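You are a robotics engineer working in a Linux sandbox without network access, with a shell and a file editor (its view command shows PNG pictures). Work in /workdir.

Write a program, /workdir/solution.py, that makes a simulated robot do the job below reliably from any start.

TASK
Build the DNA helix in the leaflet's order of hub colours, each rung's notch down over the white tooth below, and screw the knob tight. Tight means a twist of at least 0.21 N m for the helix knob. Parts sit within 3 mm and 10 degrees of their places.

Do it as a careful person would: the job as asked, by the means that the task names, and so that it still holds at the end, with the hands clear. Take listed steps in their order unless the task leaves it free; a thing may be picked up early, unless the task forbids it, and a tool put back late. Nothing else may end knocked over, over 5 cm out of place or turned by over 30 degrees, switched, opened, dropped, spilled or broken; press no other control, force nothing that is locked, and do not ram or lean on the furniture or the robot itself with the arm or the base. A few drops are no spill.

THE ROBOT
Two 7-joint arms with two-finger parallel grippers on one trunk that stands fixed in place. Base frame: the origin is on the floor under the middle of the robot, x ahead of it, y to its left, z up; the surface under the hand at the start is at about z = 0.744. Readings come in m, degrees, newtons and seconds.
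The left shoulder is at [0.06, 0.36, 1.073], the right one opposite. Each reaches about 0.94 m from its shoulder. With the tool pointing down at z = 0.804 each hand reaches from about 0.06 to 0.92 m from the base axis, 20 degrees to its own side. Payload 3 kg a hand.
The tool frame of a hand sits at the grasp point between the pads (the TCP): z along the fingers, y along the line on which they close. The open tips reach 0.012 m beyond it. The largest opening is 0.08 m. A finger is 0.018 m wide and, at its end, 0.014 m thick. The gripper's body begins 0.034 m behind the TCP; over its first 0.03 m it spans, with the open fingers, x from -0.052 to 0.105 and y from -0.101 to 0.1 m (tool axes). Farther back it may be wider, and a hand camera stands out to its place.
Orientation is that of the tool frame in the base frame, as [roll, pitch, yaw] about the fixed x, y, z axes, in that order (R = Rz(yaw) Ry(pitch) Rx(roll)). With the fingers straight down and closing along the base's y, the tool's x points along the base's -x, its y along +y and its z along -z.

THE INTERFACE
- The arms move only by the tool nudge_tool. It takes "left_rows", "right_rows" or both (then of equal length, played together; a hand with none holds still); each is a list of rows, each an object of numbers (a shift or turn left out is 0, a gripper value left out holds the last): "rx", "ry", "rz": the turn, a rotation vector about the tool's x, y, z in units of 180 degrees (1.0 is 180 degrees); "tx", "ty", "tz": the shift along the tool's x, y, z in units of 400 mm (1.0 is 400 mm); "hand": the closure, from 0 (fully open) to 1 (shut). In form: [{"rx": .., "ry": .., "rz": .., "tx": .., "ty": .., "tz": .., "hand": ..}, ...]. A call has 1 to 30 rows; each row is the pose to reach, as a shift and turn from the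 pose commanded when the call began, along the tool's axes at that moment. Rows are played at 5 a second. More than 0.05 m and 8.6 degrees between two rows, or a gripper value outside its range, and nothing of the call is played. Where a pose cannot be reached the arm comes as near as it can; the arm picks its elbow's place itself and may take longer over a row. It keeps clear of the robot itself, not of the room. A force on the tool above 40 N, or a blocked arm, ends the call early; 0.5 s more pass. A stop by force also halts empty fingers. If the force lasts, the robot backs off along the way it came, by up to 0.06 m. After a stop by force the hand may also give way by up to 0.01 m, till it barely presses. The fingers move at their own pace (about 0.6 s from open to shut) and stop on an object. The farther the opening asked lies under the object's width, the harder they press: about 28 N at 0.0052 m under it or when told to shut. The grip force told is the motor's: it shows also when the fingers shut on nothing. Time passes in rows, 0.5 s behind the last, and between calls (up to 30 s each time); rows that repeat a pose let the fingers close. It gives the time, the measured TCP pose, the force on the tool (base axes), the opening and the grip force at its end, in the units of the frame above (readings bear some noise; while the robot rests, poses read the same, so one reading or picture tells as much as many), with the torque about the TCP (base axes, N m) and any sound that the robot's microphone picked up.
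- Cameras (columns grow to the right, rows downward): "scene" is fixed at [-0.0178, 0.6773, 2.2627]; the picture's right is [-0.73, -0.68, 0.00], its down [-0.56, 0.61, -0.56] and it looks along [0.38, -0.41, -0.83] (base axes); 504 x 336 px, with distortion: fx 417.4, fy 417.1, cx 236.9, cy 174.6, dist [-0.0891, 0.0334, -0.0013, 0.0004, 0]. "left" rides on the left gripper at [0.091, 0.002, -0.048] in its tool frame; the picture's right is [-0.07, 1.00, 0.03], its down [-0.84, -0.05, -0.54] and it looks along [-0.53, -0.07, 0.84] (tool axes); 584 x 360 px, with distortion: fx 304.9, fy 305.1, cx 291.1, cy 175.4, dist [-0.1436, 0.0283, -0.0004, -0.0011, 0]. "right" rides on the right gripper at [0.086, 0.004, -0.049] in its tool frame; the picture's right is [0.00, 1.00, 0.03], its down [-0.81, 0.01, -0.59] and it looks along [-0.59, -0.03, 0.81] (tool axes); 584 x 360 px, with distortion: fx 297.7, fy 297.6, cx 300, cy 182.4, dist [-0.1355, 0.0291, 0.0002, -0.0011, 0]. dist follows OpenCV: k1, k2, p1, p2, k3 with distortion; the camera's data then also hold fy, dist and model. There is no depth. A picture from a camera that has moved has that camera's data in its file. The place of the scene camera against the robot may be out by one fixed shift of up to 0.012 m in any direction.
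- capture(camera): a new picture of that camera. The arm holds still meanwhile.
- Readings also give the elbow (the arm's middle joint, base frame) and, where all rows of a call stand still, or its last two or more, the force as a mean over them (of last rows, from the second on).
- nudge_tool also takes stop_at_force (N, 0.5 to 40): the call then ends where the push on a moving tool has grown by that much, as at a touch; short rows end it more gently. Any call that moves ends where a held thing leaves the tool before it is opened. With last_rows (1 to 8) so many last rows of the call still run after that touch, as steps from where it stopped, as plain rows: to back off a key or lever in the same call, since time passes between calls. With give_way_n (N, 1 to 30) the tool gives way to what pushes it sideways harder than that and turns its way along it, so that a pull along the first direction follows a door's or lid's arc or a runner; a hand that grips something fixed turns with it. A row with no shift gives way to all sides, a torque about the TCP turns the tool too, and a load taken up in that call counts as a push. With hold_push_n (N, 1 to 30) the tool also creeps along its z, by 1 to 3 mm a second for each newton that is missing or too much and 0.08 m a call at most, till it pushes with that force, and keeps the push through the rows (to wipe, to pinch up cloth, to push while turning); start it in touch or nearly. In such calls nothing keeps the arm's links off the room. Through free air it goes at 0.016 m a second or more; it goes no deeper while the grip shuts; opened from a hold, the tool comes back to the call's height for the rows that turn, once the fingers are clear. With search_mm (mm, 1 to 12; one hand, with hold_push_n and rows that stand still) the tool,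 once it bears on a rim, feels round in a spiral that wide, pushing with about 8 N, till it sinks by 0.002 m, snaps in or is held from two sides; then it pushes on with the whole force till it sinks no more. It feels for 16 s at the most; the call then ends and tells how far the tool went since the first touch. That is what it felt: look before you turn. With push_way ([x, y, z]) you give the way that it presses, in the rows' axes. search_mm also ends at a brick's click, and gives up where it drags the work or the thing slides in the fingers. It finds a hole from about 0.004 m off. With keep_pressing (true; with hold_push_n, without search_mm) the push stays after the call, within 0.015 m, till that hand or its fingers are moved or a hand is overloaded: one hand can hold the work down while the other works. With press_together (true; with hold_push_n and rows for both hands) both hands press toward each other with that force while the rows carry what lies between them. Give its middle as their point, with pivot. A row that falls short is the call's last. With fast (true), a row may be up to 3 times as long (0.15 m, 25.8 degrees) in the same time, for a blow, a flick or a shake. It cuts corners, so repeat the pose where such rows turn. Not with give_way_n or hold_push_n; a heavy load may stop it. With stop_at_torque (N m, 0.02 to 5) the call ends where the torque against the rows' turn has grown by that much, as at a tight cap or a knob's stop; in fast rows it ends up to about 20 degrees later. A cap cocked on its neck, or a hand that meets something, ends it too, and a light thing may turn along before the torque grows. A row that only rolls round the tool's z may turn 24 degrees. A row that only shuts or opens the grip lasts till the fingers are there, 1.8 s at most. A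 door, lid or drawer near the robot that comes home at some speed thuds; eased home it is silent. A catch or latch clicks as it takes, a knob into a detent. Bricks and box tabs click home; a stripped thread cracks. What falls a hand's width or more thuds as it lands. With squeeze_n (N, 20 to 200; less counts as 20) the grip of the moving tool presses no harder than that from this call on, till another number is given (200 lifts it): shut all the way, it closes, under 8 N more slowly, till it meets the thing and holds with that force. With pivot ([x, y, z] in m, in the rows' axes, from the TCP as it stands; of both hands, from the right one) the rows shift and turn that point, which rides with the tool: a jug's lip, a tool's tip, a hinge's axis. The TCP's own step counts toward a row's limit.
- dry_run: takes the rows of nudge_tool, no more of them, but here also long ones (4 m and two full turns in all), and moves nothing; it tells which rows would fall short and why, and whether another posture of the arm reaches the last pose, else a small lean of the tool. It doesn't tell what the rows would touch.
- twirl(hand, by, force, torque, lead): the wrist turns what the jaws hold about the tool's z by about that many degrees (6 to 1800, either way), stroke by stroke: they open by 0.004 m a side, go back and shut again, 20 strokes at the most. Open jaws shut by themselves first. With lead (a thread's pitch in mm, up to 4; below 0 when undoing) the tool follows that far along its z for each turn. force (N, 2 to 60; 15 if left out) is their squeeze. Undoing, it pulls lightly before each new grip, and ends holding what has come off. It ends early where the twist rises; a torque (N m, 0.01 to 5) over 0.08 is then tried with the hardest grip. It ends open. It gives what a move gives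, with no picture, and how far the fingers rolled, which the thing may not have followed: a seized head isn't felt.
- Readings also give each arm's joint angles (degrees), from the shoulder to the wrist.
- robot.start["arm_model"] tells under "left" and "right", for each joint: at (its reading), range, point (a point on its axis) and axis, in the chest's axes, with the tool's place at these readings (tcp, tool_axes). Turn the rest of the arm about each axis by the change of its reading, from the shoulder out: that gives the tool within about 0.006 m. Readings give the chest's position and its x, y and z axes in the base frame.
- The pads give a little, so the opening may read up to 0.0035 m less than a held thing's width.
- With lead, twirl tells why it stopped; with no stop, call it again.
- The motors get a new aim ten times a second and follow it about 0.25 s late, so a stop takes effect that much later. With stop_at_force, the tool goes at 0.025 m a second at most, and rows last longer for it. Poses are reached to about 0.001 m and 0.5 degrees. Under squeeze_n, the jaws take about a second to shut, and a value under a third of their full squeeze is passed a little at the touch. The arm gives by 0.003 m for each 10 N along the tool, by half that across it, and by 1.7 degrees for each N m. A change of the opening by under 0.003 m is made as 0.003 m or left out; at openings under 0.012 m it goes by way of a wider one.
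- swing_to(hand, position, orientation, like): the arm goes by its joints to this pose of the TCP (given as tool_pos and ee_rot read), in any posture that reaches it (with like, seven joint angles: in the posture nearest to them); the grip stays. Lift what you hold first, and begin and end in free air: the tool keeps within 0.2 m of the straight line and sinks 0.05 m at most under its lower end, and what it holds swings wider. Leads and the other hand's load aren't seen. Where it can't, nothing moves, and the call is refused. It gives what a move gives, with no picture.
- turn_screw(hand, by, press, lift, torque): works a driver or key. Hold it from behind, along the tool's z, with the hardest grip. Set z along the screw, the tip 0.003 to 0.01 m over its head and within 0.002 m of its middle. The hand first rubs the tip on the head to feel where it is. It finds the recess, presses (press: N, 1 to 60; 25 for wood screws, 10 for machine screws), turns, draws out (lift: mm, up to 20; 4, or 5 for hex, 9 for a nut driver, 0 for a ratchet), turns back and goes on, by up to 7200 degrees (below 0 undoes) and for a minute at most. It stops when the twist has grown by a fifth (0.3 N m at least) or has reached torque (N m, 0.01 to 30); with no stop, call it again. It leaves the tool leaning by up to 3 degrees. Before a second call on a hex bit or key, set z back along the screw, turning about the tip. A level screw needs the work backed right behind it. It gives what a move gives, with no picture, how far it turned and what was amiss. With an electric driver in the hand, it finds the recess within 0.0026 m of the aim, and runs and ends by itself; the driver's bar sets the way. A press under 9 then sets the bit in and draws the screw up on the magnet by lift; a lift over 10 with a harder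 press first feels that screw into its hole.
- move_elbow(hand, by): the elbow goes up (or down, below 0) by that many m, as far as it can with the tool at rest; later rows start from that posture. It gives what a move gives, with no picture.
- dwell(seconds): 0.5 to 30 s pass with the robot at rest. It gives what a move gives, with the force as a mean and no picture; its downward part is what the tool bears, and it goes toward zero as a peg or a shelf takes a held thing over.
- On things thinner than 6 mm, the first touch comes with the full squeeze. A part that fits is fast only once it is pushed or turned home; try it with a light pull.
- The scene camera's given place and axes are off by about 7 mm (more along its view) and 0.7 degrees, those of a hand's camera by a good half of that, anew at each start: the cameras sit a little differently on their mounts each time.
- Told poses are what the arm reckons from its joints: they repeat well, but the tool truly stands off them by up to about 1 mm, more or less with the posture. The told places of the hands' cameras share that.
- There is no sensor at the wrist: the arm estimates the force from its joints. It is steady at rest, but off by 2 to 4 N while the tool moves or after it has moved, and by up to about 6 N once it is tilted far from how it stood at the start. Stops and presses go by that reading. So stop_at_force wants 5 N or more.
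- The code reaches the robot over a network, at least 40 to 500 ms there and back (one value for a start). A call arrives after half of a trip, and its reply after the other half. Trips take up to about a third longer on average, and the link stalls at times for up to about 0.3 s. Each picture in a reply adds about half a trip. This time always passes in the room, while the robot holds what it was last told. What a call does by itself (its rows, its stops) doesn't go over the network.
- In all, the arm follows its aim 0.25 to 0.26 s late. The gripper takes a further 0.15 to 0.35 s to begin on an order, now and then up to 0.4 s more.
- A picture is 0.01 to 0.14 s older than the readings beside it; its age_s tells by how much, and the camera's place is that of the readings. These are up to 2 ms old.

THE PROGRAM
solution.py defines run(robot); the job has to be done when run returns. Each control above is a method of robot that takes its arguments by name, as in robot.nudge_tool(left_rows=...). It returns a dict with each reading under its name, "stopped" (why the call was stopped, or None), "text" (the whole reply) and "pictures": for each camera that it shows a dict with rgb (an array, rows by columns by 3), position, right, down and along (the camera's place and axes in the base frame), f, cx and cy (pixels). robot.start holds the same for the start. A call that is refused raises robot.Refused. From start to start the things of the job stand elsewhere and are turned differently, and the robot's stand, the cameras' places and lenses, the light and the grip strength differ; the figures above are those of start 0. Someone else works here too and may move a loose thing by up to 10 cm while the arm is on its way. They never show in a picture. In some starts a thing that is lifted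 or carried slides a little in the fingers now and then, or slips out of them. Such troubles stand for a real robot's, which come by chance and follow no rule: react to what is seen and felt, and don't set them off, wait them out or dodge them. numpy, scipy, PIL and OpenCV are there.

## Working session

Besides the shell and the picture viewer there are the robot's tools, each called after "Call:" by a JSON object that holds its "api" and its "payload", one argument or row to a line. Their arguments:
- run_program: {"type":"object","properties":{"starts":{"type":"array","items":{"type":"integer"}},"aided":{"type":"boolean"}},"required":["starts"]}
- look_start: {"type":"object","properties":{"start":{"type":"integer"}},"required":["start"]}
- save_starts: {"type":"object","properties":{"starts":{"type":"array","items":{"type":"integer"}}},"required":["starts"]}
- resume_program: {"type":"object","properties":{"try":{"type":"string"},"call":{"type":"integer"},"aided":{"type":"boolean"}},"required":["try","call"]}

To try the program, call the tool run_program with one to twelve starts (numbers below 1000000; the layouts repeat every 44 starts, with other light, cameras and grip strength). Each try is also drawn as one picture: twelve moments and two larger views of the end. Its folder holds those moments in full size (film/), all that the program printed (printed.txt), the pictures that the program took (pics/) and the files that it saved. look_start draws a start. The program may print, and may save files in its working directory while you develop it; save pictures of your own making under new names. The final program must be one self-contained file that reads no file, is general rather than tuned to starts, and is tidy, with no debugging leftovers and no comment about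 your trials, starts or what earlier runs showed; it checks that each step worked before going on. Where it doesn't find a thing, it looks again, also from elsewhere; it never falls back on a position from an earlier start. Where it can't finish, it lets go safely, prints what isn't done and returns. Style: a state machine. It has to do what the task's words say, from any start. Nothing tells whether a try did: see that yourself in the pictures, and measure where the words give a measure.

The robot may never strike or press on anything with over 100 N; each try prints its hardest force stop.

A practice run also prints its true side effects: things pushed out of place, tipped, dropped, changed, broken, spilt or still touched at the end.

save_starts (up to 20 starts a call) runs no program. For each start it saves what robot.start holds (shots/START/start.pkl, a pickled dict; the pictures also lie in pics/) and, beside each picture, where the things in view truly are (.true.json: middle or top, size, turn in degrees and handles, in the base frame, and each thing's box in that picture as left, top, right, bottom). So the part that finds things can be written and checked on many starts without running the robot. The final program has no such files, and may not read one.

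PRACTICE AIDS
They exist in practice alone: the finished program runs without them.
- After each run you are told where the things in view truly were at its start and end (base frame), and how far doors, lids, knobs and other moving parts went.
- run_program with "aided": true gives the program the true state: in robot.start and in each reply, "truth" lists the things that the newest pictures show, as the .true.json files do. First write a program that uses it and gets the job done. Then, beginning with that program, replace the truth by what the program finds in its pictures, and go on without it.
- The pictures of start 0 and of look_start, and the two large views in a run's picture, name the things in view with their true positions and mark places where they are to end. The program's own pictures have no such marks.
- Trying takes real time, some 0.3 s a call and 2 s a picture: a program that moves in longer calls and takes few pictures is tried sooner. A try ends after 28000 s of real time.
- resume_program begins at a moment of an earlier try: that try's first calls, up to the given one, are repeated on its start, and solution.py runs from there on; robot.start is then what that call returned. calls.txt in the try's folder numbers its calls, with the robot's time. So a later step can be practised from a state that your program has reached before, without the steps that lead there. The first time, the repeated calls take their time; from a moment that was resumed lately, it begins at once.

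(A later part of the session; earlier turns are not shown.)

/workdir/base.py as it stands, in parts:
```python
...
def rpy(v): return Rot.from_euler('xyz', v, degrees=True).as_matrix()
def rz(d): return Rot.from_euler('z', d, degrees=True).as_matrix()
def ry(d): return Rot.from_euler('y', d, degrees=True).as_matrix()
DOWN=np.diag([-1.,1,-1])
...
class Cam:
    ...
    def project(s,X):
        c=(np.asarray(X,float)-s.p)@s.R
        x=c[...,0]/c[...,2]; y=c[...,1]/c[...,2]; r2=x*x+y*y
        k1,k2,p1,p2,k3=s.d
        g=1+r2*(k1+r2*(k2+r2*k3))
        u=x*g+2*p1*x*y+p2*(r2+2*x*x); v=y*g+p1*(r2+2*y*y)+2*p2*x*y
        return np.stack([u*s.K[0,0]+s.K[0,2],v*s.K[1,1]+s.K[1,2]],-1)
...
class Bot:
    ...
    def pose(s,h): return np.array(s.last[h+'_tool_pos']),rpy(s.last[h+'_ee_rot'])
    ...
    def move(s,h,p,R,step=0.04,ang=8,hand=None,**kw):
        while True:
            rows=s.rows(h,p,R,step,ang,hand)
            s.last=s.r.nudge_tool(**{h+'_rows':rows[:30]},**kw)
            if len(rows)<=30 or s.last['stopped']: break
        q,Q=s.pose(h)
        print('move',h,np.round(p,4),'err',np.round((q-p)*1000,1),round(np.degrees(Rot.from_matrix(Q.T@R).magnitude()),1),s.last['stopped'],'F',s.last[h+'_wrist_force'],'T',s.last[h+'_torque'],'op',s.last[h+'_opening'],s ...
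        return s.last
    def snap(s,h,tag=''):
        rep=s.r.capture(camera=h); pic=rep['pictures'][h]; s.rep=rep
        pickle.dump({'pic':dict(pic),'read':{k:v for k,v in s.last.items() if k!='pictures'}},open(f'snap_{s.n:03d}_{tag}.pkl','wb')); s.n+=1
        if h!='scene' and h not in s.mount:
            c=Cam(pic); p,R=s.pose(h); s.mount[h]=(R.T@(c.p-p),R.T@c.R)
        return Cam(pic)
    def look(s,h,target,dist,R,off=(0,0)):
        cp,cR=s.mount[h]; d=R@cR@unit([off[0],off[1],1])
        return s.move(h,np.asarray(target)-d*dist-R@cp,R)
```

View /workdir/tmp/a.png

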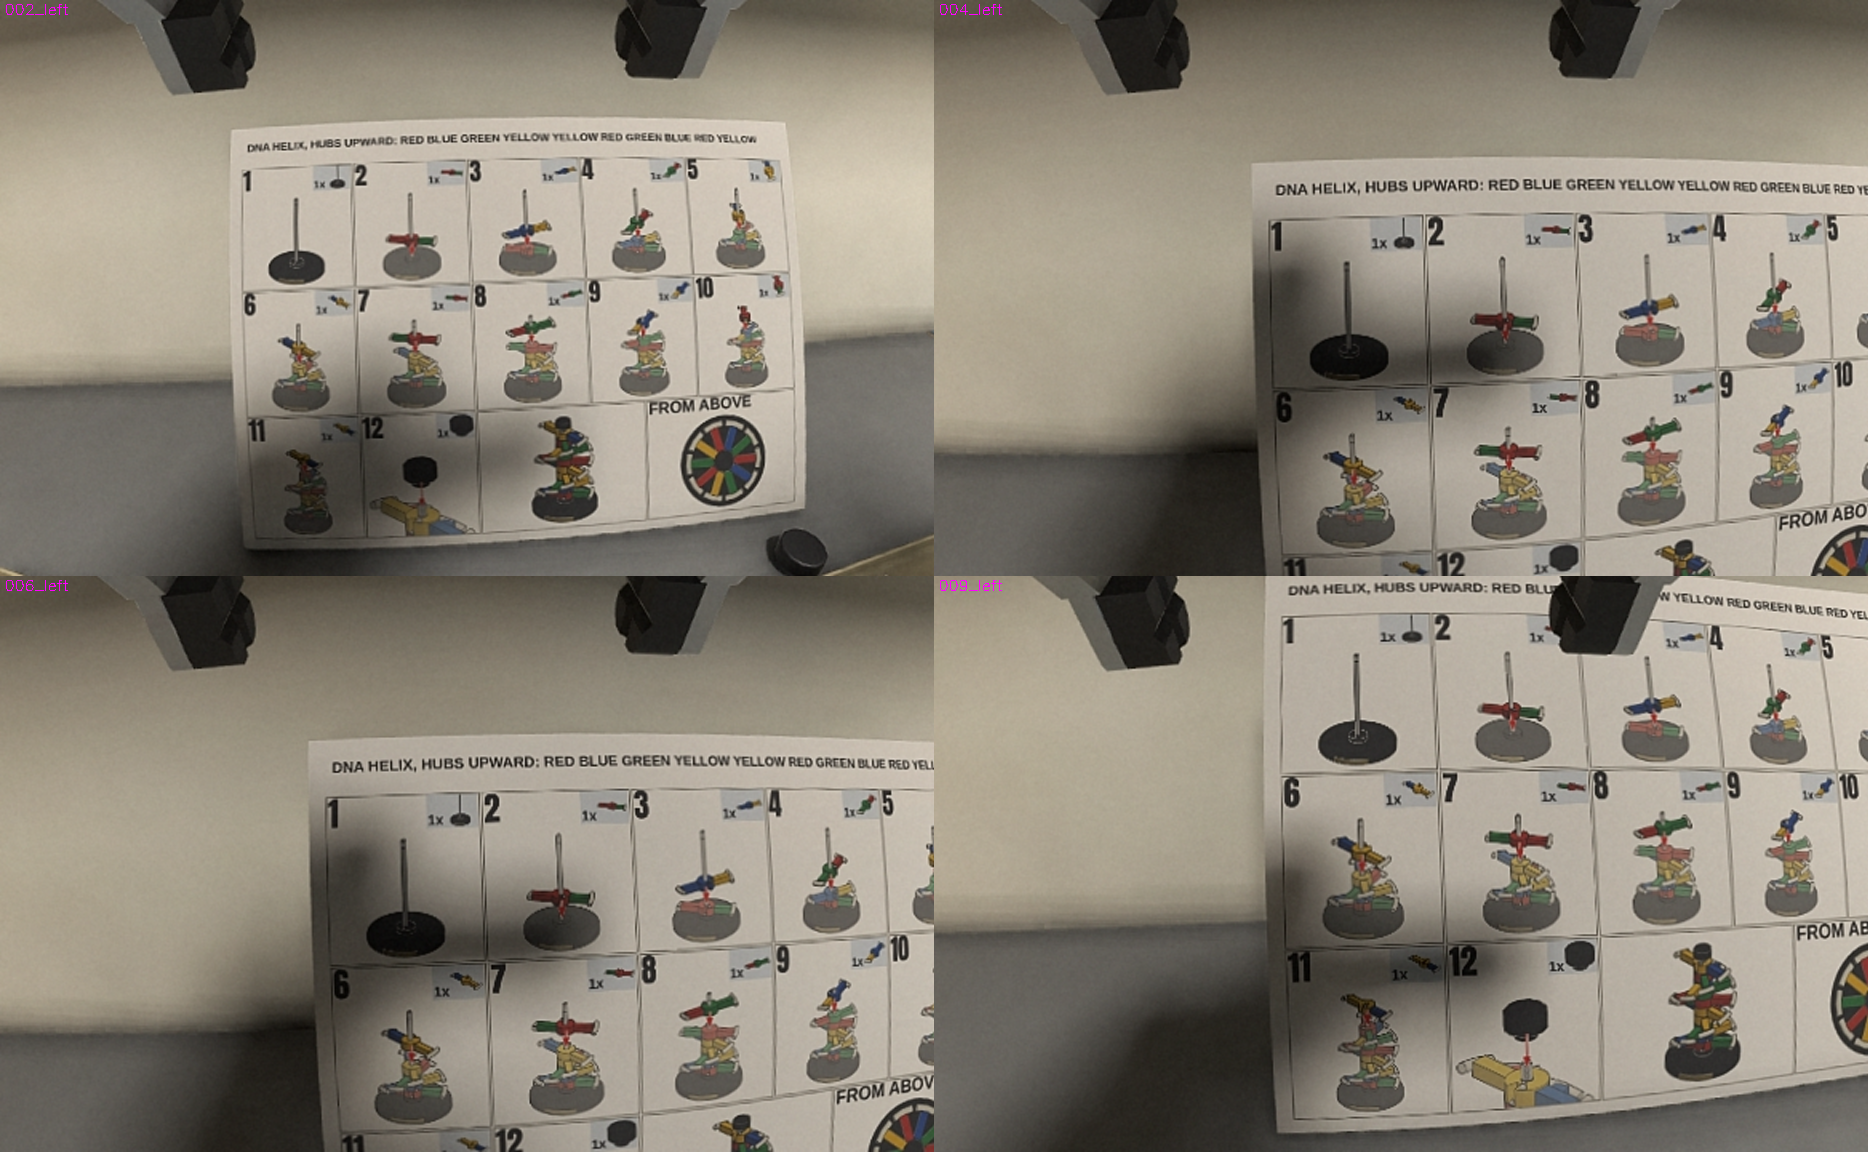

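View /workdir/tmp/b.png

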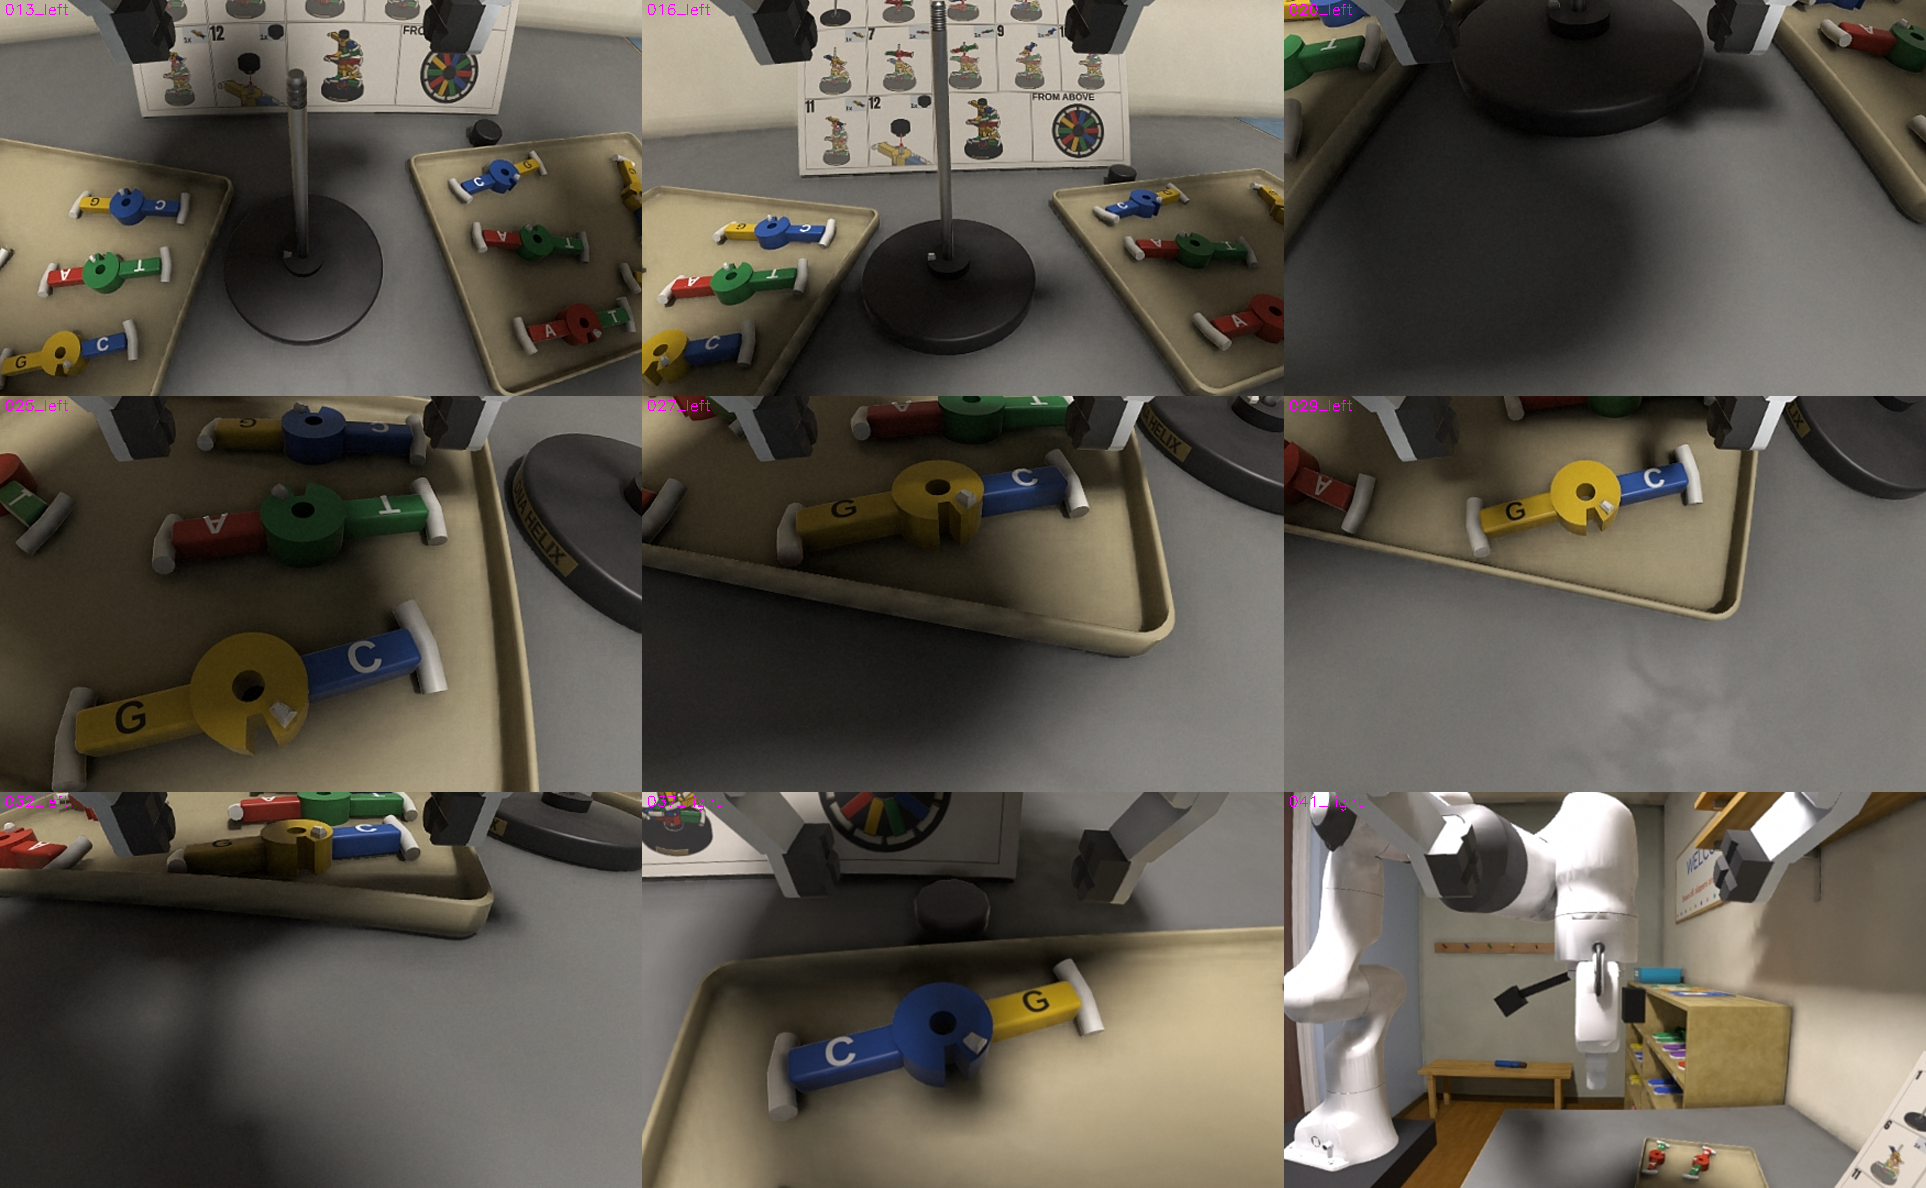

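```bash
cd /workdir; P=runs/006_start0/pics; python3 - <<'E'
import cv2,numpy as np
P='/workdir/runs/006_start0/pics/'
def c(f,x0,y0,x1,y1,s,g=1):
    im=cv2.imread(P+f)[::-1,::-1][y0:y1,x0:x1]
    im=(255*(im/255.)**g).astype(np.uint8)
    return cv2.resize(im,None,fx=s,fy=s,interpolation=cv2.INTER_CUBIC)
a=c('041_right.png',170,90,370,290,4)
b=c('013_left.png',230,50,310,150,8,0.7)
d=c('025_left.png',160,200,300,340,800/140,0.7)
e=c('037_right.png',100,60,430,310,3.2,0.6)
f=c('016_left.png',240,190,320,270,10,0.6)
r1=np.hstack([a,b,d]); r2=np.hstack([e,f]); r2=cv2.copyMakeBorder(r2,0,0,0,r1.shape[1]-r2.shape[1],0)
cv2.imwrite('/workdir/tmp/a.png',cv2.resize(np.vstack([r1,r2]),None,fx=.75,fy=.75,interpolation=cv2.INTER_AREA))
E
```

```text
(no output)
```

View /workdir/tmp/a.png

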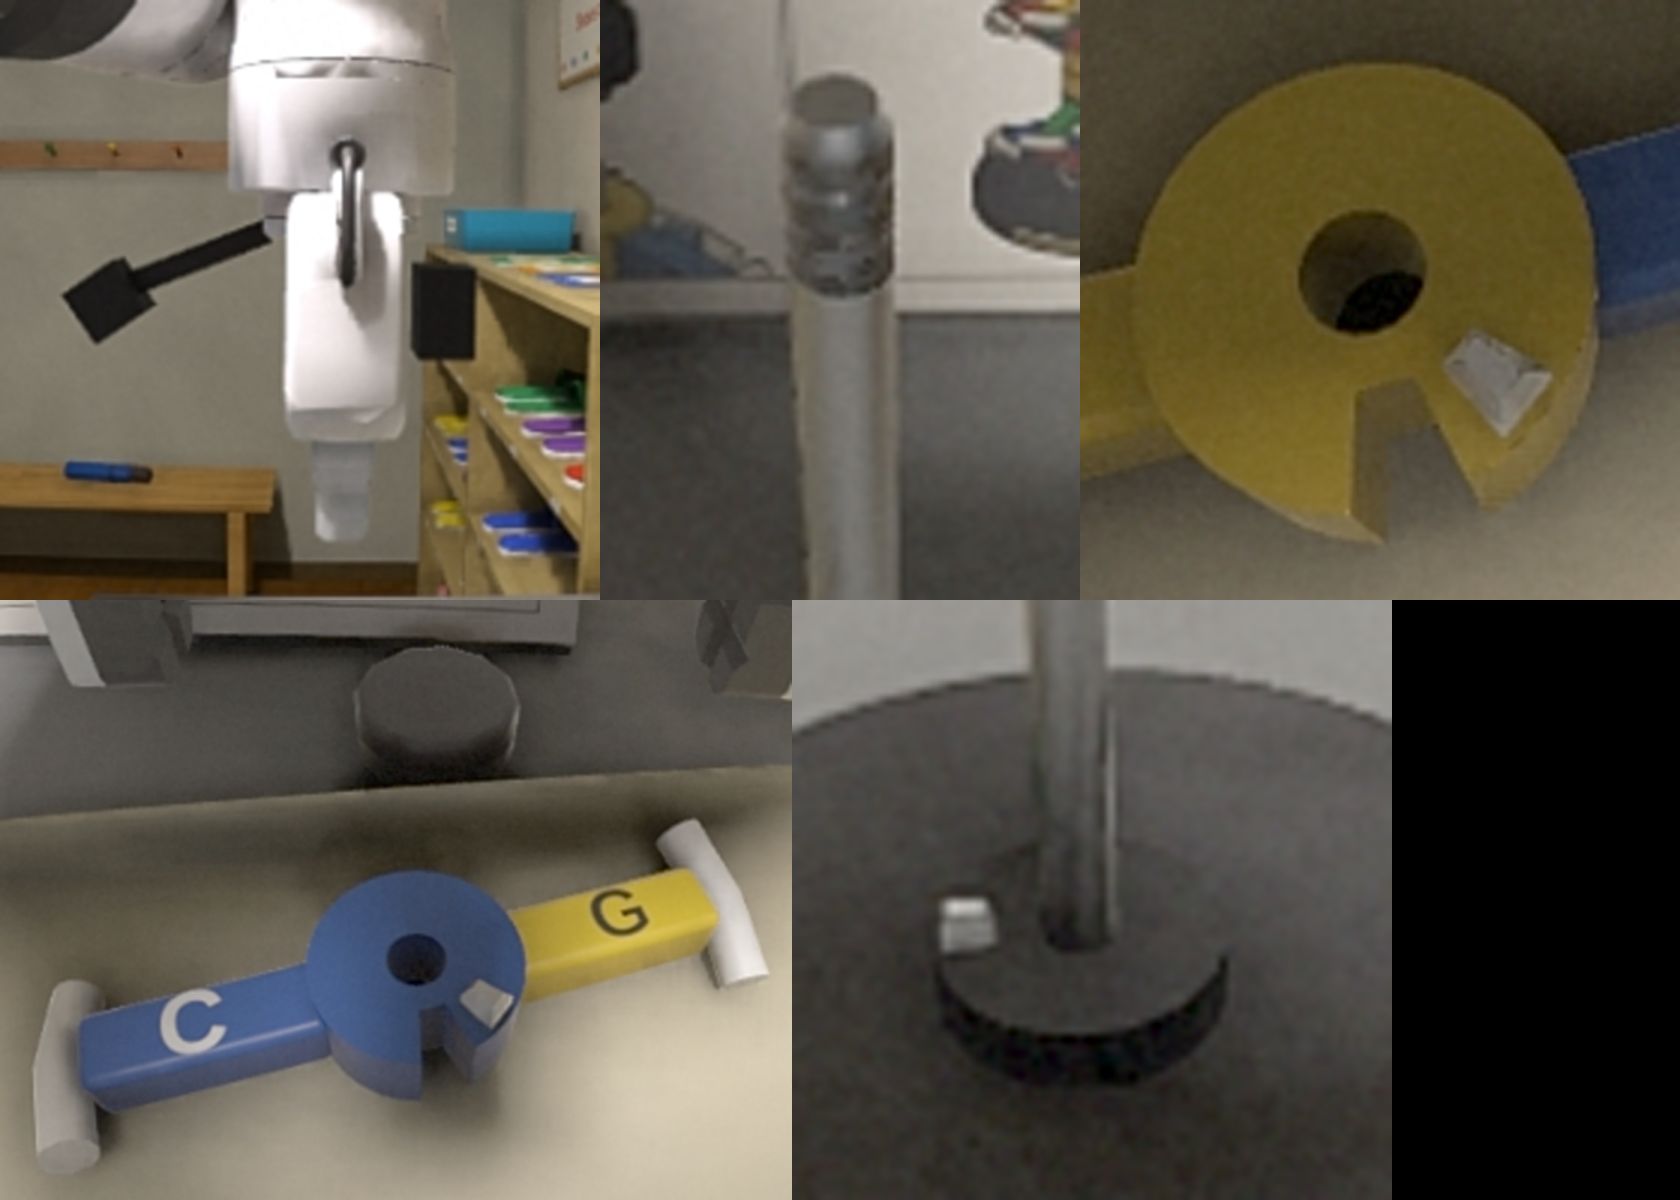

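```bash
cd /workdir; cat > tools.py <<'E'
from base import *
import glob
def load(f):
    d=pickle.load(open(glob.glob(f)[0],'rb')); return Cam(d['pic']),d['read']
def rect(c,o,ex,ey,w,h,res,grid=0.01,g=0.7):
    xs=np.arange(-w,w,res)+res/2; ys=np.arange(h,-h,-res)-res/2
    X=np.asarray(o)+xs[None,:,None]*np.asarray(ex)+ys[:,None,None]*np.asarray(ey)
    uv=c.project(X).astype(np.float32)
    im=cv2.remap(c.rgb,uv[...,0],uv[...,1],cv2.INTER_CUBIC)[...,::-1]
    im=(255*(im/255.)**g).astype(np.uint8).copy()
    if grid:
        o2=im.copy()
        for k in range(-30,31):
            x=int(round((k*grid+w)/res)); y=int(round((h-k*grid)/res))
            cv2.line(o2,(x,0),(x,9999),(255,0,255) if k==0 else (255,255,0),1); cv2.line(o2,(0,y),(9999,y),(255,0,255) if k==0 else (255,255,0),1)
        im=cv2.addWeighted(im,.7,o2,.3,0)
    return im
E
python3 - <<'E'
from tools import *
D='runs/006_start0/'
out=[]
a=np.radians(-78); ex=np.array([np.cos(a),np.sin(a),0]); ey=np.array([-np.sin(a),np.cos(a),0])
for f,z in (('snap_007*',.763),('snap_009*',.763)):
    c,r=load(D+f); out.append(rect(c,[0.65,0.173,z],ex,ey,0.065,0.022,0.000125,0.005))
L=np.vstack(out)
c,r=load(D+'snap_012*'); p=np.array(r['left_tool_pos'])
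H=rect(c,p+[0,0,0.08],[1,0,0],[0,0,1],0.12,0.1056,0.0003,0.01)[:704]
c,r=load(D+'snap_004*')
A=rect(c,[0.72,-0.011,0.92],[0,-1,0],[0,0,1],0.02,0.025,0.0001,0.005)
c,r=load(D+'snap_005*')
B=rect(c,[0.72,-0.011,0.92],[0,-1,0],[0,0,1],0.02,0.025,0.0001,0.005)
C=rect(c,[0.72,-0.011,0.764],[0,-1,0],[0,0,1],0.08,0.04,0.00016,0.005)
r1=np.hstack([L,H]); r2=np.hstack([A,B,C]); r2=cv2.copyMakeBorder(r2,0,0,0,r1.shape[1]-r2.shape[1],0)
cv2.imwrite('tmp/a.png',np.vstack([r1,r2]))
E
```

```text
(no output)
```

View /workdir/tmp/a.png

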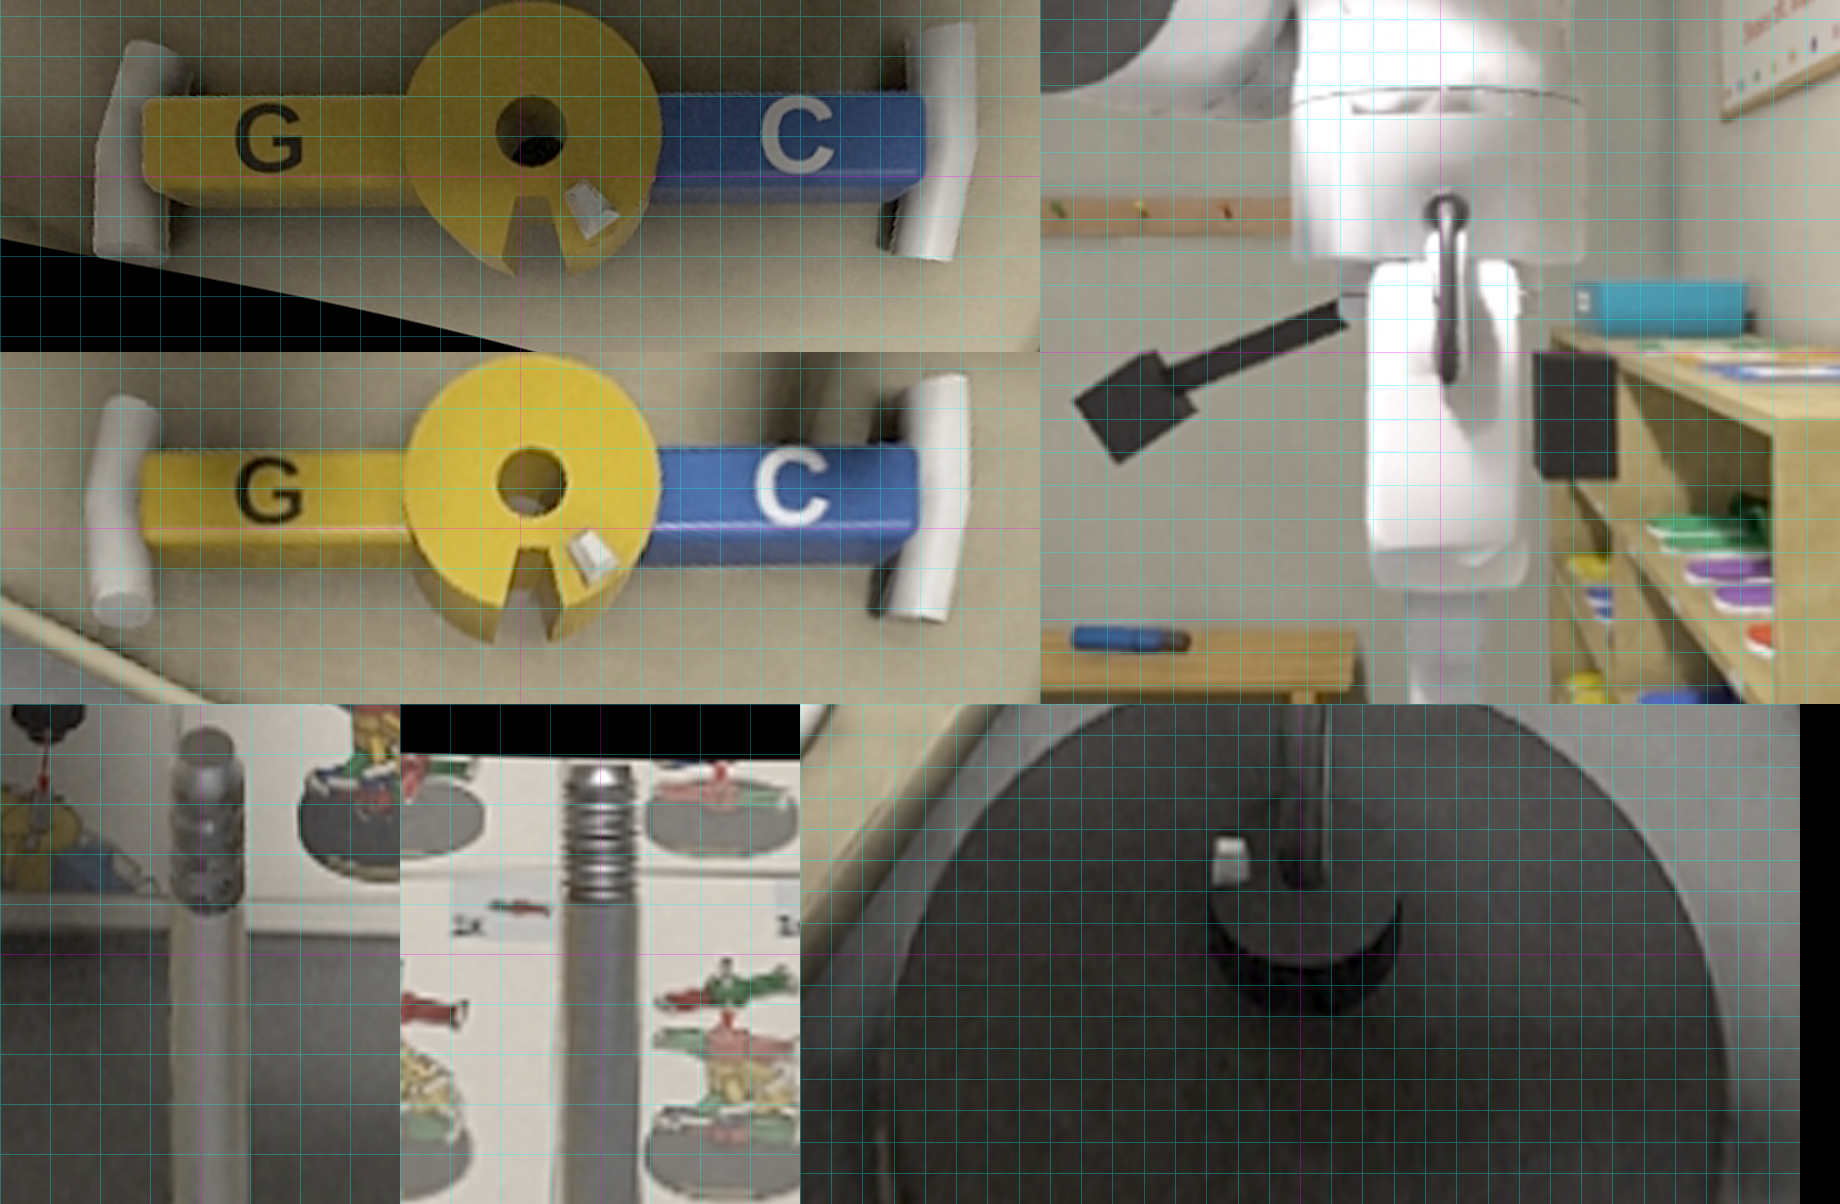

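```bash
cd /workdir; python3 - <<'E'
from base import *
import glob,os
rows=[]
for s in sorted(int(x) for x in os.listdir('shots')):
    d=pickle.load(open(f'shots/{s}/start.pkl','rb'))
    for h in ('left','right'):
        c=Cam(d['pictures'][h]); p=np.array(d[h+'_tool_pos']); R=rpy(d[h+'_ee_rot'])
        cp=R.T@(c.p-p); cR=R.T@c.R
        tcp=c.project(p)
        rows.append([*cp*1000,np.degrees(np.arctan2(-cR[0,2],cR[2,2])),np.degrees(np.arcsin(cR[1,2])),np.degrees(np.arcsin(cR[0,0])),c.K[0,0],*tcp,c.rgb.shape[0],c.rgb.shape[1],p[0],abs(p[1]),p[2]])
    for f in glob.glob(f'shots/{s}/pics/*true.json'):
        for t in json.load(open(f))['things']:
            if t['tilt']!=0: print(s,t)
            if s in(0,44,88,132) and 'left.' in f and t['name'] in('helix stand','helix knob'): print(s,t)
r=np.array(rows); np.set_printoptions(suppress=True,precision=2,linewidth=200)
print(r.min(0));print(np.median(r,0));print(r.max(0))
E
cat > e1.py <<'E'
def run(robot):
    b=Bot(robot)
    S=np.array([0.72,-0.011,0.935])
    h='left'
    for dx,dy in ((0.040,0),(0.050,0),(0.054,0),(0.058,0),(0.04,0.02),(0.04,0.04),(0.04,0.06),(0.029,0.06)):
        p=S+[-dx,dy,0.005]
        b.move(h,p+[0,0,0.02],DOWN); b.move(h,p-[0,0,0.02],DOWN)
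        b.move(h,p-[0,0,0.09],DOWN,stop_at_force=6)
        print('   probe',dx,dy,np.round(S-b.pose(h)[0],4))
        b.move(h,p+[0,0,0.02],DOWN)
    b.move('left',[0.55,0.1,1.0],rz(-90)@DOWN)
    b.move('right',[0.6,-0.3,1.0],DOWN)
    R=rz(90)@ry(-50)@DOWN
    b.look('right',[0.55,0.1,1.05],0.3,R); b.snap('right','hand')
E
cat base.py e1.py > solution.py
```

```text
0 {'name': 'helix stand', 'centre': [0.72, -0.011, 0.839], 'size': [0.13, 0.13, 0.191], 'yaw': 179.0, 'tilt': 0, 'foot_top_z': [0.744, 0.935], 'box': [116, 145, 220, 287]}
0 {'name': 'helix knob', 'centre': [0.855, -0.217, 0.754], 'size': [0.032, 0.032, 0.021], 'yaw': 174.0, 'tilt': 0, 'foot_top_z': [0.744, 0.765], 'box': [86, 243, 105, 259]}
44 {'name': 'helix stand', 'centre': [0.72, -0.011, 0.839], 'size': [0.13, 0.13, 0.191], 'yaw': 179.0, 'tilt': 0, 'foot_top_z': [0.744, 0.935], 'box': [72, 156, 197, 307]}
44 {'name': 'helix knob', 'centre': [0.855, -0.217, 0.754], 'size': [0.032, 0.032, 0.021], 'yaw': 174.0, 'tilt': 0, 'foot_top_z': [0.744, 0.765], 'box': [50, 243, 71, 261]}
88 {'name': 'helix stand', 'centre': [0.72, -0.011, 0.839], 'size': [0.13, 0.13, 0.191], 'yaw': 179.0, 'tilt': 0, 'foot_top_z': [0.744, 0.935], 'box': [118, 165, 229, 318]}
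88 {'name': 'helix knob', 'centre': [0.855, -0.217, 0.754], 'size': [0.032, 0.032, 0.021], 'yaw': 174.0, 'tilt': 0, 'foot_top_z': [0.744, 0.765], 'box': [101, 243, 120, 256]}
132 {'name': 'helix stand', 'centre': [0.72, -0.011, 0.839], 'size': [0.13, 0.13, 0.191], 'yaw': 179.0, 'tilt': 0, 'foot_top_z': [0.744, 0.935], 'box': [78, 117, 192, 243]}
132 {'name': 'helix knob', 'centre': [0.855, -0.217, 0.754], 'size': [0.032, 0.032, 0.021], 'yaw': 174.0, 'tilt': 0, 'foot_top_z': [0.744, 0.765], 'box': [69, 198, 88, 213]}
[ 81.89  -6.9  -52.4   29.41  -4.08  -6.91 232.7  251.8  278.53 360.   584.     0.36   0.02   0.98]
[ 88.49  -1.17 -48.95  33.65  -0.03   0.4  286.95 297.11 319.22 360.   584.     0.55   0.25   1.04]
[ 95.49   5.44 -44.9   39.21   3.93   6.7  335.4  333.43 390.77 360.   584.     0.67   0.65   1.1 ]
```

Call:
{"api": "run_program", "payload": {
  "starts": [0]
}}

```text
start 0: the program ran to its end; ended at 55 s after 36 calls; force stops 1, the hardest at 40 N; side effects: none; picture: runs/007_start0/film.png
truly, at the start (base frame, m): helix stand middle [0.72, -0.011, 0.839], turned 179.0 degrees; helix rung middle [0.759, 0.31, 0.757], turned -127.0 degrees; helix rung middle [0.78, 0.148, 0.757], turned 84.0 degrees; helix rung middle [0.723, -0.219, 0.757], turned 80.0 degrees; helix rung middle [0.668, -0.359, 0.757], turned -102.0 degrees; helix rung middle [0.764, -0.374, 0.757], turned 166.0 degrees; helix rung middle [0.646, -0.232, 0.757], turned -88.0 degrees; helix rung middle [0.716, 0.156, 0.757], turned 96.0 degrees; helix rung middle [0.797, -0.214, 0.757], turned -73.0 degrees; helix rung middle [0.679, 0.334, 0.757], turned 64.0 degrees; helix rung middle [0.65, 0.173, 0.757], turned -78.0 degrees; helix knob middle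 [0.855, -0.217, 0.754], turned 174.0 degrees; left rung tray middle [0.735, 0.228, 0.752], turned -105.0 degrees; right rung tray middle [0.73, -0.286, 0.752], turned -83.0 degrees
truly, at the end (base frame, m): helix stand middle [0.72, -0.011, 0.839], turned 179.0 degrees; helix rung middle [0.759, 0.31, 0.757], turned -127.0 degrees; helix rung middle [0.78, 0.148, 0.757], turned 84.0 degrees; helix rung middle [0.723, -0.219, 0.757], turned 80.0 degrees; helix rung middle [0.668, -0.359, 0.757], turned -102.0 degrees; helix rung middle [0.764, -0.374, 0.757], turned 166.0 degrees; helix rung middle [0.646, -0.232, 0.757], turned -88.0 degrees; helix rung middle [0.716, 0.156, 0.757], turned 96.0 degrees; helix rung middle [0.797, -0.214, 0.757], turned -73.0 degrees; helix rung middle [0.679, 0.334, 0.757], turned 64.0 degrees; helix rung middle [0.65, 0.173, 0.757], turned -78.0 degrees; helix knob middle [0.855, -0.217, 0.754], turned 174.0 degrees; left rung tray middle [0.735, 0.228, 0.752], turned -105.0 degrees; right rung tray middle [0.73, -0.286, 0.752], turned -83.0 degrees
8 0.0
move left [0.68  0.009 0.96 ] err [ 0.  -0.   0.2] 0.1 None F [-0.1, -1.4, -0.2] T [-0.01, -0.14, -0.06] op 0.08 0.0
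move left [0.68  0.009 0.92 ] err [-0.1 -0.5  0. ] 0.1 None F [0.6, 0.1, -1.3] T [-0.09, 0.03, -0.02] op 0.08 0.0
move left [0.68  0.009 0.85 ] err [ 0.7 -0.9 39.5] 0.2 stopped in row 2 (left hand): the force on the tool changed by as much as was asked; the commanded pose now lies on the row's line, as far along as the tool got F [-0.7, 0.0, 0.4] T [0.04, -0.13, -0.08] op 0.08 0.0
   probe 0.04 0.02 [ 0.0393 -0.0191  0.0455]
move left [0.68  0.009 0.96 ] err [-0.1  0.9  0.7] 0.1 None F [1.7, -1.3, -2.0] T [-0.01, 0.0, -0.03] op 0.08 0.1
move left [0.68  0.029 0.96 ] err [-0.6  0.4 -0.7] 0.1 None F [1.6, -1.2, -2.3] T [0.05, -0.07, -0.09] op 0.08 0.0
move left [0.68  0.029 0.92 ] err [ 0.3 -0.8 -0.4] 0.3 None F [0.4, 0.3, -1.9] T [-0.04, 0.14, 0.11] op 0.08 0.0
move left [0.68  0.029 0.85 ] err [-0.6  0.   0.5] 0.1 None F [0.1, -0.5, -1.2] T [0.01, 0.15, 0.06] op 0.08 0.1
   probe 0.04 0.04 [ 0.0406 -0.04    0.0845]
move left [0.68  0.029 0.96 ] err [ 0.7 -0.1  0.2] 0.2 None F [2.2, -1.3, -1.6] T [0.0, 0.18, 0.09] op 0.08 0.0
move left [0.68  0.049 0.96 ] err [-0.7 -0.4 -0.5] 0.3 None F [2.0, -1.3, -1.6] T [0.09, 0.04, 0.01] op 0.08 0.1
move left [0.68  0.049 0.92 ] err [0.  0.4 0.2] 0.4 None F [1.4, -0.1, -1.8] T [0.04, -0.14, 0.04] op 0.08 0.2
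move left [0.68  0.049 0.85 ] err [0.9 0.2 0.3] 0.2 None F [1.0, -0.2, -1.8] T [-0.13, -0.04, 0.05] op 0.08 0.0
   probe 0.04 0.06 [ 0.0391 -0.0602  0.0847]
move left [0.68  0.049 0.96 ] err [-1.3 -0.4 -0.3] 0.5 None F [0.5, -1.6, -3.6] T [0.04, -0.06, -0.06] op 0.08 0.1
move left [0.691 0.049 0.96 ] err [-0.3 -0.1  0.3] 0.2 None F [1.4, -1.6, -2.4] T [0.1, 0.01, -0.02] op 0.08 0.1
move left [0.691 0.049 0.92 ] err [0.7 0.3 0.3] 0.3 None F [-0.1, -1.4, -2.1] T [0.15, -0.01, -0.13] op 0.08 0.0
move left [0.691 0.049 0.85 ] err [-0.3 -0.7 -0.2] 0.3 None F [1.1, -1.4, 0.0] T [0.08, 0.03, -0.12] op 0.08 0.1
   probe 0.029 0.06 [ 0.0293 -0.0593  0.0852]
move left [0.691 0.049 0.96 ] err [0.  1.3 0.3] 0.2 None F [-0.1, -0.7, -1.1] T [0.01, -0.04, 0.0] op 0.08 0.1
move left [0.55 0.1  1.  ] err [-0.2 -0.8 -0.8] 0.3 None F [1.2, -0.3, -1.0] T [0.12, 0.14, -0.02] op 0.08 0.0
move right [ 0.6 -0.3  1. ] err [-0.5 -0.3  0.6] 0.1 None F [-1.7, 0.1, 1.8] T [0.03, -0.14, 0.18] op 0.08 0.1
move right [ 0.5459 -0.1066  1.1062] err [ 0.6  0.7 -0.8] 0.2 None F [-2.0, -3.0, 0.3] T [0.39, -0.28, -0.09] op 0.08 0.1
```

```bash
cd /workdir; grep -E "probe|stopped" runs/007_start0/printed.txt | cut -c1-200; python3 - <<'E'
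from tools import *
c,r=load('runs/007_start0/snap_000*'); p=np.array(r['left_tool_pos'])
H=rect(c,p+[0,-0.03,0.08],[1,0,0],[0,0,1],0.13,0.11,0.0003,0.01)
cv2.imwrite('tmp/a.png',H)
E
```

```text
move left [ 0.68  -0.011  0.85 ] err [ 0.7  0.2 39.4] 0.5 stopped in row 2 (left hand): the force on the tool passed its limit at 40 N (the readings are from after the stop); the commanded pose is now
   probe 0.04 0 [ 0.0393 -0.0002  0.0456]
move left [ 0.67  -0.011  0.85 ] err [ 0.5 -0.7 39.5] 0.4 stopped in row 2 (left hand): the force on the tool changed by as much as was asked; the commanded pose now lies on the row's line, as far alo
   probe 0.05 0 [0.0495 0.0007 0.0455]
move left [ 0.666 -0.011  0.85 ] err [ 0.1 -0.2 39.6] 0.0 stopped in row 2 (left hand): the force on the tool changed by as much as was asked; the commanded pose now lies on the row's line, as far alo
   probe 0.054 0 [0.0539 0.0002 0.0454]
   probe 0.058 0 [0.058  0.0002 0.0859]
move left [0.68  0.009 0.85 ] err [ 0.7 -0.9 39.5] 0.2 stopped in row 2 (left hand): the force on the tool changed by as much as was asked; the commanded pose now lies on the row's line, as far along 
   probe 0.04 0.02 [ 0.0393 -0.0191  0.0455]
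   probe 0.04 0.04 [ 0.0406 -0.04    0.0845]
   probe 0.04 0.06 [ 0.0391 -0.0602  0.0847]
   probe 0.029 0.06 [ 0.0293 -0.0593  0.0852]
```

View /workdir/tmp/a.png

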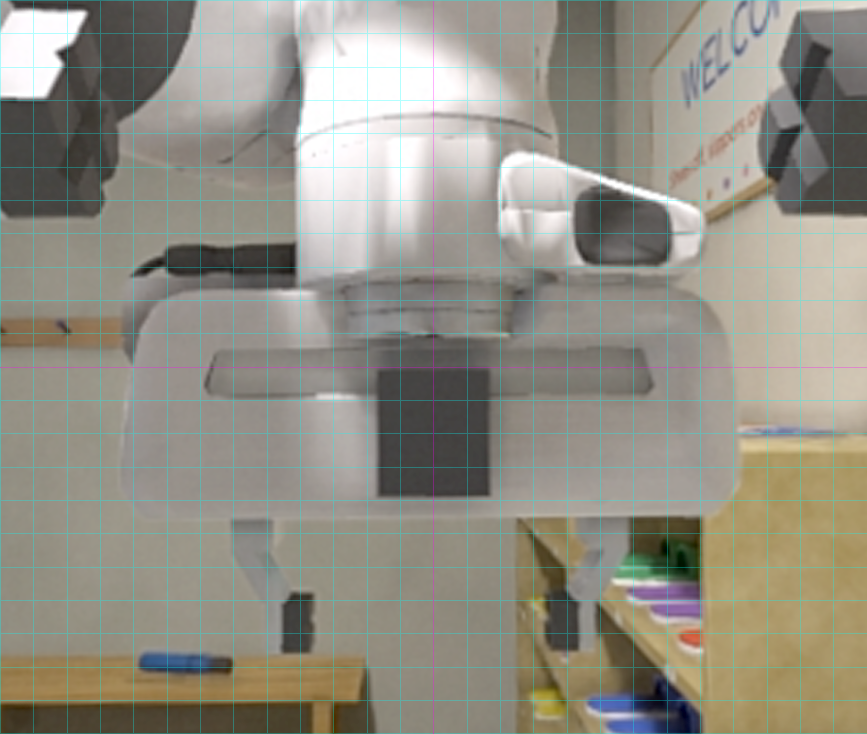

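```bash
cd /workdir; cat >> tools.py <<'E'
def truth(s):
    things={}
    for f in glob.glob(f'shots/{s}/pics/*.true.json'):
        for t in json.load(open(f))['things']:
            things[(t['name'],tuple(t['centre']))]=t
    return list(things.values())
def start(s): return pickle.load(open(f'shots/{s}/start.pkl','rb'))
E
python3 - <<'E'
from tools import *
R=[];K=[];S=[]
for s in range(44):
    for t in truth(s):
        c=np.array(t['centre'][:2]); dl=np.linalg.norm(c-[.06,.36]); dr=np.linalg.norm(c-[.06,-.36])
        if t['name']=='helix rung': R.append((round(float(min(dl,dr)),3),s,t['yaw']))
        if t['name']=='helix knob': K.append((round(float(min(dl,dr)),3),s))
        if t['name']=='helix stand': S.append((round(float(min(dl,dr)),2),round(float(max(dl,dr)),2),s))
print(sorted(R)[::-1][:30]); print(sorted(K)[::-1][:20]); print(sorted(S)[::-1][:10], sorted(S,key=lambda a:-a[1])[:8])
out=[]
for s in (2,4,5,9,11,16,24,27,37,40,34,13):
    d=start(s); z=[t for t in truth(s) if t['name']=='helix stand'][0]['foot_top_z'][0]
    ims=[rect(Cam(d['pictures'][h]),[0.7,0,z],[0,-1,0],[1,0,0],0.9,0.5,0.004,0,1) for h in ('scene',)]
    im=ims[0]
    for x in (.3,.4,.5,1.0): cv2.line(im,(0,int((1.2-x)/.004)),(20,int((1.2-x)/.004)),(0,255,255),1)
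    cv2.putText(im,str(s),(30,14),0,0.5,(255,0,255),1)
    out.append(im)
cv2.imwrite('tmp/a.png',np.vstack([np.hstack(out[i:i+4]) for i in (0,4,8)]))
E
```

```text
[(0.879, 24, 156.0), (0.855, 6, -106.0), (0.85, 3, -84.0), (0.841, 4, 111.0), (0.836, 24, -94.0), (0.835, 43, 119.0), (0.83, 16, 68.0), (0.828, 27, -69.0), (0.825, 13, -75.0), (0.823, 28, 105.0), (0.82, 22, 77.0), (0.82, 1, -85.0), (0.818, 35, -78.0), (0.816, 25, -67.0), (0.815, 19, 111.0), (0.813, 2, -67.0), (0.808, 32, -74.0), (0.807, 6, -68.0), (0.804, 30, 58.0), (0.803, 6, 114.0), (0.802, 4, 95.0), (0.798, 16, 169.0), (0.793, 32, 115.0), (0.79, 12, -51.0), (0.789, 42, 112.0), (0.789, 31, 94.0), (0.789, 17, -108.0), (0.787, 43, 99.0), (0.787, 26, 67.0), (0.785, 25, 122.0)]
[(0.857, 42), (0.855, 25), (0.85, 19), (0.845, 35), (0.845, 12), (0.844, 7), (0.844, 3), (0.835, 13), (0.831, 4), (0.822, 33), (0.817, 22), (0.816, 32), (0.811, 6), (0.808, 2), (0.808, 0), (0.807, 27), (0.796, 43), (0.796, 29), (0.793, 28), (0.791, 38)]
[(0.77, 0.81, 1), (0.75, 0.86, 6), (0.75, 0.82, 13), (0.75, 0.8, 42), (0.75, 0.8, 3), (0.75, 0.76, 38), (0.75, 0.76, 31), (0.75, 0.76, 0), (0.74, 0.8, 12), (0.74, 0.79, 23)] [(0.68, 0.91, 16), (0.68, 0.91, 27), (0.63, 0.89, 24), (0.75, 0.86, 6), (0.71, 0.86, 9), (0.71, 0.86, 43), (0.75, 0.82, 13), (0.67, 0.82, 29)]
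```

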